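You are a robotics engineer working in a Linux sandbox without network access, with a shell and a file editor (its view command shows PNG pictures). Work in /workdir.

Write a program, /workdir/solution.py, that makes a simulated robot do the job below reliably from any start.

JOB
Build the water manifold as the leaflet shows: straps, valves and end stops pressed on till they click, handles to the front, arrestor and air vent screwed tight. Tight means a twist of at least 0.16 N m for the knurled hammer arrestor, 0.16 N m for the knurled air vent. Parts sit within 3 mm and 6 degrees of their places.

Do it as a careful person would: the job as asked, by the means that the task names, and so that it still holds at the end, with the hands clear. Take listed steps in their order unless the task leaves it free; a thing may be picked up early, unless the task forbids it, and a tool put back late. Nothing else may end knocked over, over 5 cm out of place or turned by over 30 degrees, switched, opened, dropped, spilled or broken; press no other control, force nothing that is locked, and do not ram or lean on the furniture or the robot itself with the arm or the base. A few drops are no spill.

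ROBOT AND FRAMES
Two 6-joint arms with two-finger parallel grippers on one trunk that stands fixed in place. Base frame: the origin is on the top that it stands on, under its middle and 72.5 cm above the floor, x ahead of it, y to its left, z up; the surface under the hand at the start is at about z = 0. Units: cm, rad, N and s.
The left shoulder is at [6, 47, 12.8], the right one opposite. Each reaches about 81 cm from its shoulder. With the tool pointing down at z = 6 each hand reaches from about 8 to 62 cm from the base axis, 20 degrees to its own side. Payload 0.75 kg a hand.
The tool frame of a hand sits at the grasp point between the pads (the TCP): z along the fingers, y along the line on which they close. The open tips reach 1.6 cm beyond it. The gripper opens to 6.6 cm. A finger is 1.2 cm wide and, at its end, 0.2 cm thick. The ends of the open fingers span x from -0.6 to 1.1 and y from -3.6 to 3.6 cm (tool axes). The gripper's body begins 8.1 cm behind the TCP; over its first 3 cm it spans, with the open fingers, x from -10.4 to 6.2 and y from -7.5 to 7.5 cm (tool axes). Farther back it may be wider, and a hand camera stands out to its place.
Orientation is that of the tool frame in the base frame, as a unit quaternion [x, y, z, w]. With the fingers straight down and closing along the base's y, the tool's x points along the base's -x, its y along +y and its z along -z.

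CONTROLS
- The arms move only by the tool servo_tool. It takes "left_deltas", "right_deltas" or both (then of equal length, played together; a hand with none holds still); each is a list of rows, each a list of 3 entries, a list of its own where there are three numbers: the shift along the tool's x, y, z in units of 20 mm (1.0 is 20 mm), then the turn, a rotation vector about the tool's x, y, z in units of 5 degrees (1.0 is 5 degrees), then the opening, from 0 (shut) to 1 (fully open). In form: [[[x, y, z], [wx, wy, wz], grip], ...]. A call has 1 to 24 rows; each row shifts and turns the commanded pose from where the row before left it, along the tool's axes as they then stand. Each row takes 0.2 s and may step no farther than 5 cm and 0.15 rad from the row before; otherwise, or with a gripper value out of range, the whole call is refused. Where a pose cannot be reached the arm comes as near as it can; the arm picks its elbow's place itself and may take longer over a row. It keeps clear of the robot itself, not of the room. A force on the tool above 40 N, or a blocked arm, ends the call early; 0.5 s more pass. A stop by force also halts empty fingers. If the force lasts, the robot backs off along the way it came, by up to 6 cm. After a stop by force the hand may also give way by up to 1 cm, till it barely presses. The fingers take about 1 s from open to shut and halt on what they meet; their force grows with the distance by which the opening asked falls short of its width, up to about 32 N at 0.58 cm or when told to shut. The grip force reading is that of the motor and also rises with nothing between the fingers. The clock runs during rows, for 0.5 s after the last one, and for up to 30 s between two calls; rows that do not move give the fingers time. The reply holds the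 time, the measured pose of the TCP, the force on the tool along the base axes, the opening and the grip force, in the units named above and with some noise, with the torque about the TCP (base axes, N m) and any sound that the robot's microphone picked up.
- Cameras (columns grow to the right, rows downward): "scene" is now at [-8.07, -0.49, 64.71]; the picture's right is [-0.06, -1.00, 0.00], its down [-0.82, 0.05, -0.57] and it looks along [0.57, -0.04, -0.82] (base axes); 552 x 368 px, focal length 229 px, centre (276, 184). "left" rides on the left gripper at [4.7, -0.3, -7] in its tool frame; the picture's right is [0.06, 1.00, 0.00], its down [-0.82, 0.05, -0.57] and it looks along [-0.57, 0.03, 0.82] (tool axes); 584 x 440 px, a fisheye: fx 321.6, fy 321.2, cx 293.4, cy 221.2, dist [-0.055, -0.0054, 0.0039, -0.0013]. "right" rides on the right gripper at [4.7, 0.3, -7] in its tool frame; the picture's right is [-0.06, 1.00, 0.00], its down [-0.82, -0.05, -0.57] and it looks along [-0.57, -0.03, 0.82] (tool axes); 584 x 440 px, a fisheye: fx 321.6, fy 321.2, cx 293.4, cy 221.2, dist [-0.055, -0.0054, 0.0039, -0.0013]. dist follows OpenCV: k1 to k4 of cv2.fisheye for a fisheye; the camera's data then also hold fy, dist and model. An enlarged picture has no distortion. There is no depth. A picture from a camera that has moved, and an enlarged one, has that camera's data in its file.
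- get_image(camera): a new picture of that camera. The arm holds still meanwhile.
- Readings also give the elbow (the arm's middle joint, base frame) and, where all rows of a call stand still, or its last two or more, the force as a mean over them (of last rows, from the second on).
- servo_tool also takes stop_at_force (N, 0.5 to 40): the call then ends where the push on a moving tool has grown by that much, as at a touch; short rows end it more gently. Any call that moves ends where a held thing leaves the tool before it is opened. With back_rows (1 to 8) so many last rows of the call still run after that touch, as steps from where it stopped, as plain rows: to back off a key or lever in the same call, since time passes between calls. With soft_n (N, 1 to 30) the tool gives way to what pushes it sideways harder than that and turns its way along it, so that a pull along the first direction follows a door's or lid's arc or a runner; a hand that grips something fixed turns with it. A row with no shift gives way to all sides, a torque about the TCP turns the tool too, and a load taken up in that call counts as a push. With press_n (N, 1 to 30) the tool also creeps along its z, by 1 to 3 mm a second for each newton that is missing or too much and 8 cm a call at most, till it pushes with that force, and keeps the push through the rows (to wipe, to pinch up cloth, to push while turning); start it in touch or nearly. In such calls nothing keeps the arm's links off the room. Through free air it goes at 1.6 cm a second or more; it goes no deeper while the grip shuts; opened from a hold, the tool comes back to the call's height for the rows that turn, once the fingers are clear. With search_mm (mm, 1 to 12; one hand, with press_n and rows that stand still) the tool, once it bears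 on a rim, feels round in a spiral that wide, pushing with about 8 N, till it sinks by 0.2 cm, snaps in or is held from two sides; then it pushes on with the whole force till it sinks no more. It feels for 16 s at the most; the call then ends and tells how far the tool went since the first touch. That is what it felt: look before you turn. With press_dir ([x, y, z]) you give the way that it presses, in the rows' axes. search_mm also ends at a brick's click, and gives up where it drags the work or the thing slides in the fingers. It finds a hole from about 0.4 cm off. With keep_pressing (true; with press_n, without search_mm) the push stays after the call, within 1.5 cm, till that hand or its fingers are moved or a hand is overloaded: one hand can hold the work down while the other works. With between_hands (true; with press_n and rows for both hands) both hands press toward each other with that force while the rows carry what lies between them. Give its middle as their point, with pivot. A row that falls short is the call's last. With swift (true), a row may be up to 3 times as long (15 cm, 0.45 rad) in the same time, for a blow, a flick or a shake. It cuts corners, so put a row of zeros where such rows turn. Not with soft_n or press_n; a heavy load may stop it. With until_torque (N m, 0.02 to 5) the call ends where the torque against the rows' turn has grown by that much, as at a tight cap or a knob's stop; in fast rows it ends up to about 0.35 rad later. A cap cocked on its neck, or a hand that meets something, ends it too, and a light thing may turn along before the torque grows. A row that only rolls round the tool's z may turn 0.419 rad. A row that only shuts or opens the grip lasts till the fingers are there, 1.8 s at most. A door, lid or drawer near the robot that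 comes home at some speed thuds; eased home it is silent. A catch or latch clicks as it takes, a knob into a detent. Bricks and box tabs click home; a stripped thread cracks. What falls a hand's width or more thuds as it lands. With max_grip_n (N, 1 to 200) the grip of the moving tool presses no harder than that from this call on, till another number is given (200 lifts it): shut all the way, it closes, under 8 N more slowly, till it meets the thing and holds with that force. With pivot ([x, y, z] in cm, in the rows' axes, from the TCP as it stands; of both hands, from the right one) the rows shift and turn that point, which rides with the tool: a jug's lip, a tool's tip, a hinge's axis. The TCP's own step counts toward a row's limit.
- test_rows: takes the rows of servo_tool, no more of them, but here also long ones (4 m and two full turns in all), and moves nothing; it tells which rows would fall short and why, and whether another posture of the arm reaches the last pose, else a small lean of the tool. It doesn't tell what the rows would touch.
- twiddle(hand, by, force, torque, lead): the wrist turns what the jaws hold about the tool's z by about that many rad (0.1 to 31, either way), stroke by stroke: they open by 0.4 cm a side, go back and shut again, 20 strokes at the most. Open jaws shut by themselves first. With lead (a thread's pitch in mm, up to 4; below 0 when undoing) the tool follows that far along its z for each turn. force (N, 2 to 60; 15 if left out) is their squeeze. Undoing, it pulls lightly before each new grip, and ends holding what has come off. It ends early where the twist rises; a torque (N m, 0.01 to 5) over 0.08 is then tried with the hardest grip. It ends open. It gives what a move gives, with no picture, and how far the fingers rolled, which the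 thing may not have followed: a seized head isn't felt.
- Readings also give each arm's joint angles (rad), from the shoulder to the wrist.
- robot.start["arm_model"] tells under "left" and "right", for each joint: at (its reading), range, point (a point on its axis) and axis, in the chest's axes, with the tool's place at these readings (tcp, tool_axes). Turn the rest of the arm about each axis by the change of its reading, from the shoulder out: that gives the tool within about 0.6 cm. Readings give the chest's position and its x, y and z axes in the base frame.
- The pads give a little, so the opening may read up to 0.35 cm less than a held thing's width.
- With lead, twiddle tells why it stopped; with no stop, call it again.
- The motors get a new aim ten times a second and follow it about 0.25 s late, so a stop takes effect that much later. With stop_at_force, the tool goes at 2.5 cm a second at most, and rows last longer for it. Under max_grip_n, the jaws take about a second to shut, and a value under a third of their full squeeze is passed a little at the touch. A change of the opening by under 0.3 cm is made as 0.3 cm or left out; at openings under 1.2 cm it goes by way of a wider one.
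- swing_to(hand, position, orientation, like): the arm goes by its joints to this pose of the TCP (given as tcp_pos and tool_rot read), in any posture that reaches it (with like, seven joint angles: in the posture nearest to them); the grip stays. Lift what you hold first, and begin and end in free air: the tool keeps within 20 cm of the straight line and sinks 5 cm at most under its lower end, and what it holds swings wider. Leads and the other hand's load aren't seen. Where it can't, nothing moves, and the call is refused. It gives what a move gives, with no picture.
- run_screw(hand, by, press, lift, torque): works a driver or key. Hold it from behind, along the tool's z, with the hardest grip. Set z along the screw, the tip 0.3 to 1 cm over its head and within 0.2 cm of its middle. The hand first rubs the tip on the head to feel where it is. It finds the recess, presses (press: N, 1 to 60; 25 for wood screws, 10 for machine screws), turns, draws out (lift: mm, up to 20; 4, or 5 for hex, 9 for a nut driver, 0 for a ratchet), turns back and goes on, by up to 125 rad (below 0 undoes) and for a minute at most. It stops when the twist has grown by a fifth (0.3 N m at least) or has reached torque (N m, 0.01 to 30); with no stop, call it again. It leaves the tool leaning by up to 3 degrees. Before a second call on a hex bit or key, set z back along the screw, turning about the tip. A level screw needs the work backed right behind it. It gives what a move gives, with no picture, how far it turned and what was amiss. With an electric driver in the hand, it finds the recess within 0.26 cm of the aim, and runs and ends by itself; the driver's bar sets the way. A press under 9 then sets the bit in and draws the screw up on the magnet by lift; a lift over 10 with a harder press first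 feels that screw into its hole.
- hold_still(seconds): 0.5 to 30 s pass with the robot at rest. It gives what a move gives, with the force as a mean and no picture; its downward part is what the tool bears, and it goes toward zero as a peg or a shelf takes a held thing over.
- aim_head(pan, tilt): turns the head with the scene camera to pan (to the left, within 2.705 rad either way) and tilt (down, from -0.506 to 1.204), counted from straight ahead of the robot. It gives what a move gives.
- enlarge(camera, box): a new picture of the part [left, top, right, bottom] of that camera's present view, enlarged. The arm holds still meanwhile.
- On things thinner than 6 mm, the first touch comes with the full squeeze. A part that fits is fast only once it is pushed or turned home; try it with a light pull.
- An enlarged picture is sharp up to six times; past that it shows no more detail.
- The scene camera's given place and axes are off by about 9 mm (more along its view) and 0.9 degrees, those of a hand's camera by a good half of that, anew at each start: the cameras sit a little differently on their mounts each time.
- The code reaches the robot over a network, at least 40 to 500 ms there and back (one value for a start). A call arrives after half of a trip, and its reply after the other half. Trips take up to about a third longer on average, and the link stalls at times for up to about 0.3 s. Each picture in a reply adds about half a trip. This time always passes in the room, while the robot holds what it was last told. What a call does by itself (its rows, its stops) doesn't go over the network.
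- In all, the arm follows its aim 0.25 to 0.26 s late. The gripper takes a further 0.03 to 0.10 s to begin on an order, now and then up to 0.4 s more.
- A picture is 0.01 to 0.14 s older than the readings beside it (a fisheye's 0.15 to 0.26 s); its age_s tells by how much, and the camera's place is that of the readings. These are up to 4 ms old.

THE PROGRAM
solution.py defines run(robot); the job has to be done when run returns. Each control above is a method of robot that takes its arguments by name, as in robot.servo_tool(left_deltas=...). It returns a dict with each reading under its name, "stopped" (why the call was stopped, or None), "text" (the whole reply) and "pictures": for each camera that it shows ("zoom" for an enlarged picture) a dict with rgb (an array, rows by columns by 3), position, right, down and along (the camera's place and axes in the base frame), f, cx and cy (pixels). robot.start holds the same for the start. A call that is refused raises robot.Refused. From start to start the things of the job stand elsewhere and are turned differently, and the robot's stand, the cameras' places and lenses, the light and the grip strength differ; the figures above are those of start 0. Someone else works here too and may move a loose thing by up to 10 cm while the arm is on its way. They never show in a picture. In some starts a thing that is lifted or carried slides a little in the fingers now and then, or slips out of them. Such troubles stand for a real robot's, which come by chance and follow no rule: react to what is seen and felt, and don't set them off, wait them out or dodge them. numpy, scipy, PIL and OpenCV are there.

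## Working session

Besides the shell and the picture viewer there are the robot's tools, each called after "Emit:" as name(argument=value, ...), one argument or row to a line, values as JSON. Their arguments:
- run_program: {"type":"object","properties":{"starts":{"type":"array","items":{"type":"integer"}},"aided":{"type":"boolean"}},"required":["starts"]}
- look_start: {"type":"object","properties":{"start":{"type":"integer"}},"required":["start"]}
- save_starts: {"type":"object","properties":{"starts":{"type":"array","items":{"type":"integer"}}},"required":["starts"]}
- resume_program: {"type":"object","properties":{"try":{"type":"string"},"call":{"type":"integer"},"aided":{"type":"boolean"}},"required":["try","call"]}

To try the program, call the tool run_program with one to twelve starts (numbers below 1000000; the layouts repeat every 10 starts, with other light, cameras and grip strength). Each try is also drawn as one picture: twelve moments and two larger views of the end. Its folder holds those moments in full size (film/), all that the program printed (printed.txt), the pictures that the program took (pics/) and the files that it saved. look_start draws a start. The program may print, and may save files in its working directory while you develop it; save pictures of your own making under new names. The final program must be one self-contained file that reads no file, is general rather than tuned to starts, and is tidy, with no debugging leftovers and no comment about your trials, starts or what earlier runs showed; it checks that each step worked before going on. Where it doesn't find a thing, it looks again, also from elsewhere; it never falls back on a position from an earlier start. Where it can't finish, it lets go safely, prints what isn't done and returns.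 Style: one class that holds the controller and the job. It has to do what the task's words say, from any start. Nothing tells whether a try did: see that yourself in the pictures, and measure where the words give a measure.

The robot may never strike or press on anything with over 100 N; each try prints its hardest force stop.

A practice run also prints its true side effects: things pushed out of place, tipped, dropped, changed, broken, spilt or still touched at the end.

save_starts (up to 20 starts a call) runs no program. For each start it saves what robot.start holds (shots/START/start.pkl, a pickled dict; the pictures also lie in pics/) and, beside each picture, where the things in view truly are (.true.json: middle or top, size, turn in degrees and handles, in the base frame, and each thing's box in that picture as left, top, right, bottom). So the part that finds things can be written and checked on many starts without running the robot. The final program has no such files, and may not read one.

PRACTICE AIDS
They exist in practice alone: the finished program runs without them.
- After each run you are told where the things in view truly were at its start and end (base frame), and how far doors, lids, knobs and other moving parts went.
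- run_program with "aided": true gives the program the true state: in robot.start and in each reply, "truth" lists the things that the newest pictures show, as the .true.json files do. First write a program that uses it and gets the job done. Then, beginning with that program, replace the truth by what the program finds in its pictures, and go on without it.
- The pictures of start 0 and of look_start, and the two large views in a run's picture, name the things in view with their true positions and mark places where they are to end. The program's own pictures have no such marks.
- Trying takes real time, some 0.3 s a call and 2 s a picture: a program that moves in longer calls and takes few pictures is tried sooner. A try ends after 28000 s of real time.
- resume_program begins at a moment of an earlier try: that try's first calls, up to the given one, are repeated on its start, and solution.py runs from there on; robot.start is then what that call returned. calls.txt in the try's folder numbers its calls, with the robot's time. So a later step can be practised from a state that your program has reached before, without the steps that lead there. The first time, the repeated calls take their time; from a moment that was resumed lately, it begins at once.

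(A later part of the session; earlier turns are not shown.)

```bash
cd /workdir; ls; wc -l src/* tools/* exp/*; cat src/10_geom.py src/20_parts.py
```

```text
exp
pics
runs
shots
solution.py
src
start0
tools
  268 src/10_geom.py
   73 src/20_parts.py
  116 src/30_fit.py
  181 src/35_search.py
   96 src/40_arm.py
  136 src/50_belief.py
   77 src/55_plan.py
  154 src/60_control.py
   89 src/70_sense.py
   63 src/80_job.py
   52 tools/ba.py
   45 tools/base.py
    9 tools/build.py
   53 tools/devclass.py
   15 tools/dv.py
   12 tools/mont.py
   13 tools/off.py
   35 tools/pm.py
    7 exp/e1.py
   19 exp/e2.py
   12 exp/e3.py
   19 exp/e4.py
   16 exp/e5.py
   10 exp/e6.py
    6 exp/e7.py
   21 exp/e8.py
   24 exp/lib.py
 1621 total
"""Builds the water manifold shown on the leaflet with two arms.

All lengths are in cm. Every part has a small solid model made of blocks and
cones. The models are matched to the edges in the camera pictures, which tells
where the parts are and where the hands truly are relative to them.
"""
import itertools
import math
from types import SimpleNamespace

import cv2
import numpy as np
from scipy.spatial.transform import Rotation


class Record(SimpleNamespace):
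    """Named fields, compared by identity."""
    __eq__, __ne__, __hash__ = object.__eq__, object.__ne__, object.__hash__


# ---------------------------------------------------------------- rigid motion

X, Y, Z = np.eye(3)
DEG = math.pi / 180


def unit(v):
    return v / np.maximum(np.linalg.norm(v, axis=-1, keepdims=True), 1e-12)


def exp_rot(w):
    return cv2.Rodrigues(np.asarray(w, float))[0]


def log_rot(rot):
    return Rotation.from_matrix(rot).as_rotvec()


def pose(position=(0, 0, 0), rot=None):
    out = np.eye(4)
    out[:3, 3] = position
    if rot is not None:
        out[:3, :3] = rot
    return out


def turned(axis, angle):
    return pose(rot=exp_rot(axis * angle))


def inv(a):
    return pose(-a[:3, :3].T @ a[:3, 3], a[:3, :3].T)


def apply(a, points):
    return np.asarray(points) @ a[:3, :3].T + a[:3, 3]


def nudged(a, twist):
    """Shifts a pose and turns it about its own origin, both along the outer axes."""
    return pose(a[:3, 3] + twist[:3], exp_rot(twist[3:]) @ a[:3, :3])


def offset(a, b):
    """The twist that nudges pose b to pose a."""
    return np.r_[a[:3, 3] - b[:3, 3], log_rot(a[:3, :3] @ b[:3, :3].T)]


def adjoint(a):
    """Takes a twist in the frame of pose a to a twist about the outer origin."""
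    rot = a[:3, :3]
    return np.block([[rot, np.cross(a[:3, 3], rot.T).T], [np.zeros((3, 3)), rot]])


def lifted(a, height):
    return pose(Z * height) @ a


def aligning(a, b):
    """The shortest rotation that takes direction a to direction b."""
    axis = np.cross(a, b)
    return exp_rot(unit(axis) * math.atan2(np.linalg.norm(axis), a @ b))


def heading(v):
    return math.atan2(v[1], v[0])


def wrap(angle):
    return (angle + math.pi) % (2 * math.pi) - math.pi


# ---------------------------------------------------------------- solid models

OPAQUE, TABLE, WOOD, STEEL, BLUE, RED, BRASS, COPPER, BLACK, WHITE, BORE, PAPER = range(-1, 11)
CORNERS = np.array(list(itertools.product((0, 1), repeat=3)))
BLOCK_EDGES = np.array([(a, a + bit) for bit in (1, 2, 4) for a in range(8) if not a & bit])
BLOCK_FACES = np.array([(0, 1, 3, 2), (4, 6, 7, 5), (0, 4, 5, 1), (2, 3, 7, 6), (0, 2, 6, 4), (1, 5, 7, 3)])


def block(material, xs, ys, zs, top=None):
    """A box, or with top = (xs, ys) a box that tapers from zs[0] to zs[1]."""
    spans = [(sorted(xs), sorted(ys)), tuple(map(sorted, top or (xs, ys)))]
    return [('block', material, [(spans[k][0][i], spans[k][1][j], zs[k]) for i, j, k in CORNERS])]


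def lathe(material, profile, at=(0, 0, 0), axis=Z):
    """A solid of revolution through the (height, radius) pairs of the profile."""
    return [('cone', material, [*(np.array(at) + axis * z0), *axis, z1 - z0, r0, r1])
            for (z0, r0), (z1, r1) in zip(profile, profile[1:])]


def solid(*groups):
    pieces = [piece for group in groups for piece in group]
    blocks = [p for p in pieces if p[0] == 'block']
    cones = [p for p in pieces if p[0] == 'cone']
    shape = Record(blocks=np.array([p[2] for p in blocks], float).reshape(-1, 8, 3),
                   cones=np.array([p[2] for p in cones], float).reshape(-1, 9),
                   materials=np.array([p[1] for p in blocks + cones]))
    shape.skin = skin(shape)
    shape.bounds = np.where(CORNERS, shape.skin.max(0), shape.skin.min(0))
    return shape


def skin(shape, spacing=0.7):
    """Points all over the surface of a solid."""
    def fractions(length):
        return np.linspace(0, 1, 2 + int(length / spacing))[:, None]

    points = []
    for a, b, c, d in shape.blocks[:, BLOCK_FACES].reshape(-1, 4, 3):
        u, v = fractions(np.linalg.norm(b - a)), fractions(np.linalg.norm(d - a))[:, None]
        points.append((a + (b - a) * u) * (1 - v) + (d + (c - d) * u) * v)
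    for *frame, length, r0, r1 in shape.cones:
        turn, v = fractions(2 * math.pi * max(r0, r1)) * 2 * math.pi, fractions(length)[:, None]
        ring = (X * np.cos(turn) + Y * np.sin(turn)) @ aligning(Z, np.array(frame[3:])).T
        points.append(frame[:3] + v * length * frame[3:] + ring * (r0 + (r1 - r0) * v))
    points = np.concatenate([p.reshape(-1, 3) for p in points])
    return points[np.unique(np.round(points / (spacing / 2)), axis=0, return_index=True)[1]]


def compose(items):
    """Puts (solid, pose) pairs into one world that rays can be cast into."""
    blocks = np.concatenate([apply(at, s.blocks) for s, at in items])
    cones = np.concatenate([np.c_[apply(at, s.cones[:, :3]), s.cones[:, 3:6] @ at[:3, :3].T, s.cones[:, 6:]]
                            for s, at in items])
    owner = [[k] * len(s.blocks) for k, (s, _) in enumerate(items)]
    owner += [[k] * len(s.cones) for k, (s, _) in enumerate(items)]
    material = [s.materials[:len(s.blocks)] for s, _ in items] + [s.materials[len(s.blocks):] for s, _ in items]
    faces = blocks[:, BLOCK_FACES]
    middle = blocks.mean(1)
    normal = unit(np.cross(faces[:, :, 2] - faces[:, :, 0], faces[:, :, 3] - faces[:, :, 1]))
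    normal *= np.sign(((faces.mean(2) - middle[:, None]) * normal).sum(2))[..., None]
    return Record(blocks=blocks, cones=cones, normal=normal, level=(normal * faces.mean(2)).sum(2),
                  owner=np.array(sum(owner, []) + [-1]), material=np.concatenate(material + [[TABLE]]),
                  middle=np.r_[middle, cones[:, :3] + cones[:, 3:6] * cones[:, 6:7] / 2],
                  radius=np.r_[np.linalg.norm(blocks - middle[:, None], axis=2).max(1),
                               np.hypot(cones[:, 6] / 2, cones[:, 7:].max(1))])


def cast(world, origin, rays):
    """For unit rays: the piece that each meets first (-1: none), how far, and the normal there."""
    towards = world.middle - origin
    least = np.sqrt(np.maximum((towards ** 2).sum(1) - world.radius ** 2, 0))
    least[least == 0] = -np.inf
    piece, ray = np.nonzero(towards @ rays.T >= least[:, None])
    count = len(world.blocks)
    split = np.searchsorted(piece, count)
    with np.errstate(divide='ignore', invalid='ignore'):
        b, d = piece[:split], rays[ray[:split]]
        slope = np.einsum('kfc,kc->kf', world.normal[b], d)
        t = (world.level - world.normal @ origin)[b] / slope
        entering = np.where(slope < 0, t, -np.inf)
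        t_block = entering.max(1)
        t_block[t_block > np.where(slope >= 0, t, np.inf).min(1)] = np.inf
        n_block = world.normal[b, entering.argmax(1)]

        cone, d = world.cones[piece[split:] - count], rays[ray[split:]]
        start, axis, length, r0 = origin - cone[:, :3], cone[:, 3:6], cone[:, 6], cone[:, 7]
        taper = (cone[:, 8] - r0) / length
        sz, dz = (start * axis).sum(1), (d * axis).sum(1)
        sr, dr = start - axis * sz[:, None], d - axis * dz[:, None]
        qa = (dr * dr).sum(1) - (taper * dz) ** 2
        qb = (sr * dr).sum(1) - (r0 + taper * sz) * taper * dz
        qc = (sr * sr).sum(1) - (r0 + taper * sz) ** 2
        t_side = (-qb - np.sqrt(qb * qb - qa * qc)) / qa
        on_side = (sz + t_side * dz >= 0) & (sz + t_side * dz <= length)
        t_cap = (np.where(dz > 0, 0, length) - sz) / dz
        on_cap = (qa * t_cap + 2 * qb) * t_cap + qc <= 0
        t_cone = np.where(on_cap, t_cap, np.where(on_side, t_side, np.inf))
        n_cone = np.where(on_cap[:, None], -axis * np.sign(dz)[:, None],
                          unit(unit(sr + dr * t_side[:, None]) - axis * taper[:, None]))
    t = np.r_[t_block, t_cone]
    order = np.flatnonzero((t > 0) & np.isfinite(t))
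    order = order[np.argsort(-t[order])]
    met, far, normal = np.full(len(rays), -1), np.full(len(rays), 1e3), np.tile(Z, (len(rays), 1))
    met[ray[order]], far[ray[order]], normal[ray[order]] = piece[order], t[order], np.r_[n_block, n_cone][order]
    return met, far, normal


def spread(counts):
    """For each of several lines, its index and evenly spaced fractions along it."""
    counts = np.maximum(counts, 1).astype(int)
    index = np.repeat(np.arange(len(counts)), counts)
    return index, (np.arange(len(index)) - np.repeat(np.cumsum(counts) - counts, counts) + 0.5) / counts[index]


def outline(world, origin, spacing, chosen):
    """Points, tangents and pieces along the edges and contours of the chosen pieces, `spacing` rad apart."""
    count = len(world.blocks)
    step = spacing * np.maximum(np.linalg.norm(world.middle - origin, axis=1), 5)
    b, c = np.flatnonzero(chosen[:count]), np.flatnonzero(chosen[count:])
    cone = world.cones[c]
    axis, length, radii = cone[:, 3:6], cone[:, 6], cone[:, 7:]
    ends = np.stack([cone[:, :3], cone[:, :3] + axis * length[:, None]], 1)
    view = origin - cone[:, :3]
    height = (view * axis).sum(1)
    across = view - axis * height[:, None]
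    u = unit(across + 1e-9)
    v = np.cross(axis, u)
    cosine = (radii[:, 0] + (radii[:, 1] - radii[:, 0]) / length * height) / (np.linalg.norm(across, axis=1) + 1e-9)
    seen = np.abs(cosine) < 1
    lines, pieces = [world.blocks[b][:, BLOCK_EDGES].reshape(-1, 2, 3)], [np.repeat(b, 12)]
    for side in (1, -1):
        radial = u * cosine[:, None] + v * side * np.sqrt(np.maximum(1 - cosine ** 2, 0))[:, None]
        lines.append((ends + radii[:, :, None] * radial[:, None])[seen])
        pieces.append(c[seen] + count)
    lines, pieces = np.concatenate(lines), np.concatenate(pieces)
    along = lines[:, 1] - lines[:, 0]
    k, t = spread(np.round(np.linalg.norm(along, axis=1) / step[pieces]))
    rim, turn = spread(np.round(2 * math.pi * radii / step[c + count, None]).ravel())
    cos, sin = np.cos(2 * math.pi * turn)[:, None], np.sin(2 * math.pi * turn)[:, None]
    ring = ends.reshape(-1, 3)[rim] + radii.ravel()[rim, None] * (u[rim // 2] * cos + v[rim // 2] * sin)
    return (np.r_[lines[k, 0] + along[k] * t[:, None], ring],
            np.r_[unit(along[k]), v[rim // 2] * cos - u[rim // 2] * sin],
            np.r_[pieces[k], c[rim // 2] + count])


# ---------------------------------------------------------------- cameras

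def camera_pose(picture):
    axes = np.c_[picture['right'], picture['down'], picture['along']]
    return pose(picture['position'], Rotation.from_matrix(axes).as_matrix())


def project(view, points):
    local = apply(inv(view.pose), points)
    return local[..., :2] / np.maximum(local[..., 2:], 1e-3) * view.f + view.centre


def rays_through(view, pixels):
    flat = (np.asarray(pixels, float) - view.centre) / view.f
    return unit(np.concatenate([flat, np.ones_like(flat[..., :1])], -1)) @ view.pose[:3, :3].T


def on_level(view, pixels, height):
    rays = rays_through(view, pixels)
    return view.pose[:3, 3] + rays * (height - view.pose[2, 3]) / rays[..., 2:]


def in_frame(view, pixels, margin=0):
    size = view.rgb.shape[1::-1]
    return ((pixels >= margin) & (pixels <= np.array(size) - 1 - margin)).all(-1)


def sample(image, pixels):
    pixels = np.asarray(pixels, np.float32)
    return cv2.remap(image, pixels[..., 0], pixels[..., 1], cv2.INTER_LINEAR, borderMode=cv2.BORDER_REPLICATE)


# ---------------------------------------------------------------- the parts
# A part's frame lies in the middle of its foot; on the board, x runs to the right and y to the back.

PORT_PITCH, BAR_ROW, POST_X = 5.4, 4.2, 14.85
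UPRIGHT = pose()
HOLES = [pose((x, y, 0.4)) for y in (-5, 0, 5) for x in (-2.5, 2.5)]


def board_solid():
    pieces = [block(WOOD, (-18, 18), (-8.48, 8.48), (0, 1.8)),
              block(BLUE, (-4.48, 4.48), (6.48, 8.15), (1.75, 1.81)),
              block(RED, (-4.48, 4.48), (-6.48, -8.15), (1.75, 1.81))]
    for side in (1, -1):
        xs, x = (side * 13.45, side * 16.6), side * POST_X
        pieces += [block(STEEL, xs, ys, (2.78, 4)) for ys in ((-6.6, -5.6), (-2.8, 2.8), (5.6, 6.6))]
        pieces += [block(STEEL, xs, (-6.6, 6.6), (1.8, 2.78)),
                   block(STEEL, (side * 16.1, side * 16.6), (-6.6, 6.6), (2.78, 4)),
                   block(STEEL, (x - 1.12, x + 1.12), (-1.12, 1.12), (4, 5.4)),
                   block(STEEL, (x - 0.52, x + 0.52), (-0.52, 0.52), (5.4, 6.7))]
    return solid(*pieces)


def bar_solid(colour):
    stubs = [lathe(COPPER, [(2.5, 0.77), (4.62, 0.77), (4.72, 0.67)], X * PORT_PITCH * k) for k in (-2, -1, 0, 1)]
    return solid(block(colour, (-16, 16), (-1.28, 1.28), (0, 2.5)), *stubs,
                 lathe(BRASS, [(2.5, 0.77), (3.83, 0.77), (3.93, 0.67)], X * PORT_PITCH * 2))


def valve_solid(colour):
    return solid(lathe(WHITE, [(0, 1.27), (0.15, 1.27)]), lathe(BRASS, [(0.15, 1.34), (5.85, 1.34)]),
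                 lathe(WHITE, [(5.85, 1.27), (6, 1.27)]), lathe(BORE, [(-0.005, 0.8), (6.005, 0.8)]),
                 lathe(BRASS, [(1.2, 0.49), (1.96, 0.49)], Z * 3, -Y),
                 block(colour, (-0.57, 0.57), (-1.96, -2.635), (1.47, 4.53)))


def pipe_solid(colour):
    return solid(lathe(colour, [(0, 0.77), (9, 0.77)]), lathe(BORE, [(-0.005, 0.575), (9.005, 0.575)]))


def lying(height, radius, slope=0.0, roll=0.0):
    """The pose of a round part that lies along x with its middle over the origin."""
    return pose(Z * radius) @ turned(Y, math.pi / 2 + slope) @ turned(Z, roll) @ pose(-Z * height / 2)


def kind(shape, colour, *rests):
    """rests: the ways in which it can rest on a table, each with the range of headings worth trying."""
    return Record(solid=shape, colour=colour, rests=[(at, span * DEG) for at, span in rests])


KINDS = {
    'board': kind(board_solid(), WOOD, (UPRIGHT, 360)),
    'leaflet': kind(solid(block(PAPER, (-21, 21), (0, 0.3), (0.2, 25.9), ((-21, 21), (14.85, 15.15)))),
                    PAPER, (turned(Z, -105 * DEG), 30)),
    'rack': kind(solid(block(WOOD, (-4.7, 4.7), (-7.2, 7.2), (0, 2.97))), WOOD, (UPRIGHT, 180)),
    'strap': kind(solid(*[block(BLACK, (s * 0.55, s * 6.37), (-1.19, 1.19), (0, 1.37)) for s in (1, -1)],
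                        *[block(BLACK, (-0.55, 0.55), (s * 0.55, s * 1.19), (0, 1.37)) for s in (1, -1)]),
                  BLACK, (UPRIGHT, 180)),
    'end stop': kind(solid(lathe(BRASS, [(0, 1.33), (2.62, 1.33), (2.93, 1.03)])),
                     BRASS, (UPRIGHT, 0), (lying(2.93, 1.35), 360)),
    'vent': kind(solid(lathe(BRASS, [(0, 1.59), (1.93, 1.59)]),
                       lathe(STEEL, [(1.93, 1.59), (2.4, 1.78), (5.72, 1.78), (6.22, 1.375)]),
                       lathe(RED, [(6.22, 0.485), (7.15, 0.485)])),
                 BRASS, (UPRIGHT, 0), (lying(7.15, 1.8), 360)),
    'arrestor': kind(solid(lathe(BRASS, [(0, 1.595), (1.77, 1.595)]),
                           lathe(COPPER, [(1.77, 1.33), (9.53, 1.33), (10.03, 1.2), (10.43, 0.85), (10.68, 0.28)])),
                     COPPER, (UPRIGHT, 0), (lying(10.7, 1.5, 2 * DEG), 360))}
for name, colour in (('blue', BLUE), ('red', RED)):
    KINDS[f'{name} bar'] = kind(bar_solid(colour), colour, (UPRIGHT, 360), *[
        (pose(Z * 1.28) @ turned(X, side * math.pi / 2) @ pose(-Z * 1.25), 360) for side in (1, -1)])
    KINDS[f'{name} valve'] = kind(valve_solid(colour), BRASS, (UPRIGHT, 360), (lying(6, 1.35, 0, 17 * DEG), 360))
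    KINDS[f'{name} pipe'] = kind(pipe_solid(colour), colour, (lying(9, 0.8), 180), (UPRIGHT, 0))
```

```bash
cd /workdir; cat src/30_fit.py src/35_search.py
```

```text
# ---------------------------------------------------------------- matching models to pictures

# Per material, from TABLE to PAPER: the middle and half range of its hue, its saturations and its brightnesses.
LOOKS = np.array([(0, 180, 0, 0.19, 78, 195), (36, 8, 0.21, 0.52, 35, 205), (0, 180, 0, 0.2, 45, 999),
                  (216, 14, 0.3, 9, 12, 999), (3, 8, 0.3, 9, 15, 999), (43, 9, 0.5, 9, 25, 999),
                  (22, 9, 0.48, 9, 20, 999), (0, 180, 0, 0.22, 0, 62), (0, 180, 0, 0.24, 95, 999),
                  (0, 180, 0, 9, 0, 48), (0, 180, 0, 9, 0, 999)], np.float32)


def tones(rgb):
    """Hue, saturation and brightness; highlights get back some of the saturation that they lose."""
    rgb = np.ascontiguousarray(rgb, np.float32)
    bright = rgb.max(-1)
    saturation = (bright - rgb.min(-1)) / (bright + 15) * (1 + np.maximum(bright - 175, 0) / 40)
    return np.stack([cv2.cvtColor(rgb, cv2.COLOR_RGB2HSV)[..., 0], saturation, bright], -1)


def likeness(tone, material):
    """How well colours suit materials, from 0 to 1. Glare suits any metal."""
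    hue, span, dullest, purest, darkest, brightest = np.moveaxis(LOOKS[material], -1, 0)
    h, s, v = np.moveaxis(tone, -1, 0)
    away = (np.maximum(np.abs((h - hue + 180) % 360 - 180) - span, 0) / 4) ** 2
    away += ((s - np.clip(s, dullest, purest)) / 0.06) ** 2 + ((v - np.clip(v, darkest, brightest)) / (4 + v / 9)) ** 2
    return np.maximum(1 / (1 + away), np.isin(material, (BRASS, COPPER)) * np.clip((v - 195) / 25, 0, 0.8))


def make_view(picture, at):
    rgb = cv2.GaussianBlur(picture['rgb'].astype(np.float32), (0, 0), 0.7)
    return Record(pose=at, f=picture['f'], centre=np.array([picture['cx'], picture['cy']]) - 0.5,
                  rgb=rgb, tone=tones(rgb))


def visible_edges(view, world, wanted, spacing=6, clear=3.5):
    """The model edges of the wanted bodies that should show in the view, with the material on either side."""
    origin = view.pose[:3, 3]
    centre = apply(inv(view.pose), world.middle)
    near = np.linalg.norm(centre[:, :2], axis=1) - world.radius * 2.5 < centre[:, 2] * 1000 / view.f
    point, tangent, piece = outline(world, origin, spacing / view.f, np.isin(world.owner[:-1], wanted) & near)
    pixel = project(view, point)
    keep = in_frame(view, pixel, 6) & ((point - origin) @ view.pose[:3, 2] > 2)
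    point, tangent, piece, pixel = point[keep], tangent[keep], piece[keep], pixel[keep]
    distance = np.linalg.norm(point - origin, axis=1)
    keep = cast(world, origin, unit(point - origin))[1] > distance - 0.03
    point, tangent, piece, pixel, distance = point[keep], tangent[keep], piece[keep], pixel[keep], distance[keep]
    along = unit(project(view, point + tangent * 0.01) - pixel)
    across = along[:, ::-1] * (1, -1)
    probes = pixel[:, None] + across[:, None] * np.array([-clear, -0.4, 0.4, clear])[:, None]
    met, far, normal = cast(world, origin, rays_through(view, probes.reshape(-1, 2)))
    met, far, normal = met.reshape(-1, 4), far.reshape(-1, 4), normal.reshape(-1, 4, 3)
    material = world.material[met]
    step = np.abs(far[:, 1] - far[:, 2]) > 0.5
    crease = (normal[:, 1] * normal[:, 2]).sum(1) < 0.5
    differ = material[:, 1] != material[:, 2]
    keep = (differ | step | crease) & (met[:, 1:3] == piece[:, None]).any(1)
    keep &= (material[:, 0] == material[:, 1]) & (material[:, 3] == material[:, 2])
    keep &= (material >= 0).all(1)
    keep &= differ | ((normal[:, :2].prod(1).sum(1) > 0.8) & (normal[:, 2:].prod(1).sum(1) > 0.8))
    return Record(point=point[keep], across=across[keep], sides=material[keep, 1:3], piece=piece[keep],
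                  owner=world.owner[piece[keep]], weight=np.where(differ, 1.0, 0.35)[keep])


def edge_candidates(view, edges, reach, count=4):
    """The likeliest places of each model edge in the picture, as offsets across it, and their merits."""
    pad = 4
    steps = np.arange(-reach - pad, reach + pad + 1)
    line = project(view, edges.point)[:, None] + edges.across[:, None] * steps[:, None]
    along = (edges.across[:, ::-1] * (1, -1))[:, None]
    rgb = sum(sample(view.rgb, line + along * k) for k in (-1.5, 0, 1.5)) / 3
    tone = tones(rgb)
    slope = np.linalg.norm(rgb[:, 2:] - rgb[:, :-2], axis=2)
    before, at, after = (slope[:, pad - 1 + k:slope.shape[1] - pad + 1 + k] for k in (-1, 0, 1))
    first, second = tone[:, 1:-2 * pad + 1], tone[:, 2 * pad - 1:-1]
    contrast = at / (rgb[:, pad:-pad].mean(2) + 30)
    merit = contrast ** 2 / (contrast ** 2 + 0.08 ** 2) * (at > before) * (at >= after)
    merit *= np.sqrt(likeness(first, edges.sides[:, :1]) * likeness(second, edges.sides[:, 1:]))
    merit *= in_frame(view, line[:, pad:-pad], 3) * (0.5 + 0.5 * np.minimum(contrast / 0.4, 1))
    place = steps[pad:-pad] + np.clip(0.5 * (after - before) / np.maximum(2 * at - before - after, 1e-3), -0.5, 0.5)
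    best = np.argsort(-merit, axis=1)[:, :count]
    return np.take_along_axis(place, best, 1), np.take_along_axis(merit, best, 1)


def edge_gradient(view, edges):
    """How many pixels each edge point moves across its edge per cm of shift."""
    local = apply(inv(view.pose), edges.point)
    flat = local[:, :2] / local[:, 2:]
    return np.c_[edges.across, -(edges.across * flat).sum(1)] * view.f / local[:, 2:] @ view.pose[:3, :3].T


def best_shift(view, edges, reach):
    """The shift in pixels that puts the most model edges between the right colours."""
    keep = np.flatnonzero(edges.sides[:, 0] != edges.sides[:, 1])
    keep = keep[::len(keep) // 400 + 1]
    if len(keep) < 8:
        return np.zeros(2)
    pixel, across, sides = project(view, edges.point[keep]), edges.across[keep], edges.sides[keep]
    steps = np.arange(-reach, reach + 1, 3)
    shifts = np.stack(np.meshgrid(steps, steps), -1).reshape(-1, 2)
    score = np.zeros(len(shifts))
    for material in np.unique(sides):
        like = likeness(view.tone, material)
        for side, sign in ((0, 1), (1, -1)):
            mine = sides[:, side] == material
            if mine.any():
                at, out = pixel[mine, None] + shifts, across[mine, None] * 3.5 * sign
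                score += (sample(like, at - out) - sample(like, at + out)).sum(0)
    return shifts[np.argmax(score * (1 - 0.15 * (shifts ** 2).sum(1) / reach ** 2))]


def soft_match(place, merit, predicted, blur):
    """Weighs each edge's candidates by merit and nearness: the pull on the edge and its weight."""
    gap = place - predicted[:, None]
    share = merit * np.exp(-0.5 * (gap / blur) ** 2)
    total = share.sum(1)
    return (share * gap).sum(1) / (total + 1e-12), total / (total + 0.15)


# ---------------------------------------------------------------- searching a picture for parts

STRAY = 0.3  # how well a pixel is explained by something unknown


def mosaic(whole, tiles, f=720):
    """One sharp picture out of a camera's whole picture and enlarged parts of it."""
    scale = f / whole['f']
    size = tuple(int(n * scale) for n in whole['rgb'].shape[1::-1])
    centre = np.array([whole['cx'], whole['cy']]) * scale

    def spread_out(picture, layer):
        zoom = f / picture['f']
        shift = centre - 0.5 - zoom * (np.array([picture['cx'], picture['cy']]) - 0.5)
        return cv2.warpAffine(layer.astype(np.float32), np.c_[np.eye(2) * zoom, shift], size, flags=cv2.INTER_CUBIC)

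    rough = spread_out(whole, whole['rgb'])
    sharp = rough.copy()
    for tile in tiles:
        rgb = spread_out(tile, tile['rgb'])
        inside = cv2.erode(spread_out(tile, np.ones(tile['rgb'].shape[:2])), np.ones((5, 5))) > 0.5
        sharp[inside] = rgb[inside] * rough[inside].mean() / rgb[inside].mean()
    return dict(whole, rgb=np.clip(sharp, 0, 255), f=f, cx=centre[0], cy=centre[1])


def make_canvas(view, items, grain=0.22):
    """A coarse copy of a view that records how well the things placed so far explain each pixel."""
    origin = view.pose[:3, 3]
    scale = min(1.0, 1.2 * origin[2] / grain / view.f)
    rgb = cv2.resize(view.rgb, None, fx=scale, fy=scale, interpolation=cv2.INTER_AREA)
    canvas = Record(pose=view.pose, f=view.f * scale, centre=(view.centre + 0.5) * scale - 0.5, grain=grain,
                    view=view, items=[])
    tone = tones(rgb)
    canvas.like = np.stack([likeness(tone, material) for material in range(PAPER + 1)], -1)
    canvas.like[..., STEEL] = np.minimum(canvas.like[..., STEEL], likeness(np.minimum(tone, (360, 9, 195)), TABLE))
    canvas.like[..., PAPER] = np.maximum(canvas.like[..., TABLE], STRAY) + printed(rgb, grain) - 0.5
    canvas.rays = rays_through(canvas, np.stack(np.meshgrid(*map(np.arange, rgb.shape[1::-1])), -1))
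    canvas.depth, canvas.material = np.full(rgb.shape[:2], 500.0), np.full(rgb.shape[:2], TABLE)
    canvas.explained = np.maximum(canvas.like[..., TABLE], STRAY)
    for shape, at in items:
        paint(canvas, shape, at)
    return canvas


def printed(rgb, grain):
    """How much each place looks like fine dark print on a light sheet."""
    grey = rgb.mean(2)
    sheet = cv2.morphologyEx(grey, cv2.MORPH_CLOSE, np.ones((5, 5)))
    ink = np.clip((sheet - grey) / (sheet + 20) - 0.05, 0, 0.15)
    return np.clip(cv2.GaussianBlur(ink, (0, 0), 0.9 / grain) * 30, 0, 1)


def stamp(canvas, shape, at, most=None):
    """The pixels that a solid covers (about `most` of them): rows, columns, materials, depths, and their area."""
    corners = project(canvas, apply(at, shape.bounds))
    low = np.maximum(corners.min(0), 0).astype(int)
    high = np.minimum(corners.max(0) + 2, canvas.depth.shape[::-1]).astype(int)
    step = 1 if most is None else 1 + int(math.sqrt(np.maximum(high - low, 0).prod() / most))
    cols, rows = (a.ravel() for a in np.meshgrid(*(np.arange(a, b, step) for a, b in zip(low, high))))
    world = compose([(shape, at)])
    met, far, _ = cast(world, canvas.pose[:3, 3], canvas.rays[rows, cols])
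    hit = met >= 0
    return rows[hit], cols[hit], world.material[met[hit]], far[hit], step * step


def paint(canvas, shape, at):
    canvas.items.append((shape, at))
    rows, cols, material, far, _ = stamp(canvas, shape, at)
    front = far < canvas.depth[rows, cols]
    rows, cols, material = rows[front], cols[front], material[front]
    canvas.depth[rows, cols], canvas.material[rows, cols] = far[front], material
    canvas.explained[rows, cols] = np.where(np.isin(material, (OPAQUE, PAPER)), 1,
                                            np.maximum(canvas.like[rows, cols, material], STRAY))


def gains(canvas, rows, cols, material, far):
    """How much better pixels would be explained by these materials, and whether they would show."""
    shows = (rows >= 0) & (rows < canvas.depth.shape[0]) & (cols >= 0) & (cols < canvas.depth.shape[1])
    rows, cols = rows * shows, cols * shows
    shows &= far < canvas.depth[rows, cols]
    return (canvas.like[rows, cols, material] - canvas.explained[rows, cols]) * shows, shows


def gain_of(canvas, shape, at):
    """How many square cm more are explained by putting a solid there."""
    rows, cols, material, far, area = stamp(canvas, shape, at, 4000)
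    return (gains(canvas, rows, cols, material, far)[0] * (far / canvas.f) ** 2).sum() * area


def appraise(canvas, shape, at):
    """How sure it is that a solid lies there, going by its colours and its outline, from 0 to 1."""
    rows, cols, material, far, _ = stamp(canvas, shape, at, 4000)
    shows = gains(canvas, rows, cols, material, far)[1]
    edges = visible_edges(canvas.view, compose([(shape, at)] + canvas.items), [0], 4)
    telling = shows & ~np.isin(material, (STEEL, WHITE))
    if len(edges.point) < 10 or not telling.any() or shows.mean() < 0.25:
        return 0.0
    reach = max(3, round(0.2 * canvas.view.f / far.mean()))
    outline_fit = np.average(edge_candidates(canvas.view, edges, reach)[1][:, 0], weights=edges.weight)
    return min(canvas.like[rows, cols, material][telling].mean(), 1) * min(outline_fit / 0.6, 1)


def climb(canvas, shape, at, step):
    """Slides and turns a solid on its level for as long as that gains anything."""
    size = np.linalg.norm(np.ptp(apply(at, shape.bounds)[:, :2], axis=0)) / 2
    best = gain_of(canvas, shape, at)
    while step > 0.09:
        before = best
        for twist in np.diag([1, 1, 0, 0, 0, 1 / size])[[0, 1, 5]] * step:
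            for tried in (nudged(at, twist), nudged(at, -twist)):
                gain = gain_of(canvas, shape, tried)
                if gain > best:
                    at, best = tried, gain
                    break
        if best == before:
            step /= 2
    return at


def seeds(canvas, kind, count, allowed):
    """Pixels in the middle of unexplained patches of a kind's colour."""
    size = np.ptp(kind.solid.bounds, axis=0)
    blur = np.clip(np.median(size) / 3, 0.6, 4) / canvas.grain
    spare = cv2.GaussianBlur(np.maximum(canvas.like[..., kind.colour] - canvas.explained, 0), (0, 0), blur) * allowed
    found = []
    while len(found) < count and spare.max() > 0.12:
        found.append(np.array(np.unravel_index(spare.argmax(), spare.shape)[::-1]))
        cv2.circle(spare, found[-1].tolist(), int(max(size.max() / 4, 1.8) / canvas.grain), 0, -1)
    return found


def proposals(canvas, kind, seed, level):
    """The likeliest poses in which a kind of part could rest on a level near a pixel."""
    size = np.ptp(kind.solid.bounds, axis=0).max()
    steps = np.unique(np.round(np.linspace(-1, 1, 17) * max(size * 0.5, 2) / canvas.grain).astype(int))
    shifts = np.stack(np.meshgrid(steps, steps), -1).reshape(-1, 2)
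    best = []
    for rest, span in kind.rests:
        scored = []
        for yaw in np.arange(0, span + 1e-3, np.clip(3 / size, 0.12, 0.5)):
            at = turned(Z, yaw) @ rest
            middle = apply(at, kind.solid.bounds.mean(0))
            at = pose(on_level(canvas, seed, level + middle[2]) - middle) @ at
            rows, cols, material, far, area = stamp(canvas, kind.solid, at, 700)
            gain = gains(canvas, rows + shifts[:, 1:], cols + shifts[:, :1], material, far)[0].sum(1) * area
            ends = on_level(canvas, [seed, seed + shifts[gain.argmax()]], level + middle[2])
            scored.append((gain.max(), pose(ends[1] - ends[0]) @ at, span))
        best.append(max(scored, key=lambda item: item[0]))
    out = []
    for gain, at, span in best:
        if gain > 0.75 * max(item[0] for item in best):
            out.append(climb(canvas, kind.solid, at, np.clip(size / 25, 0.2, 0.8)))
            if span > 1.5 * math.pi:
                middle = apply(out[-1], kind.solid.bounds.mean(0))
                out.append(climb(canvas, kind.solid, pose(middle) @ turned(Z, math.pi) @ pose(-middle) @ out[-1], 0.1))
    return out


def search(canvas, names, allowed, levels=(0,)):
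    """Finds parts of the named kinds, one for each mention, and paints them in. Returns names and poses."""
    missing, found = list(names), []
    for least in (0.7, 0.55, 0.45):
        tried = []
        for name in sorted(set(missing)):
            kind = KINDS[name]
            rivals = sum(KINDS[other].colour == kind.colour for other in missing)
            tried += [(name, at, appraise(canvas, kind.solid, at) * (0.9 + 0.1 * at[2, 2]))
                      for seed in seeds(canvas, kind, rivals + 2, allowed) for level in levels
                      for at in proposals(canvas, kind, seed, level)]
        while True:
            rated = [(gain_of(canvas, KINDS[name].solid, at) * sure, name, at, sure) for name, at, sure in tried
                     if name in missing and sure > least]
            if not rated or max(item[0] for item in rated) < 0.8:
                break
            _, name, at, sure = max(rated, key=lambda item: item[0])
            found.append((name, at, Record(gain=_,fit=sure)))
            paint(canvas, KINDS[name].solid, at)
            missing.remove(name)
    return found
```

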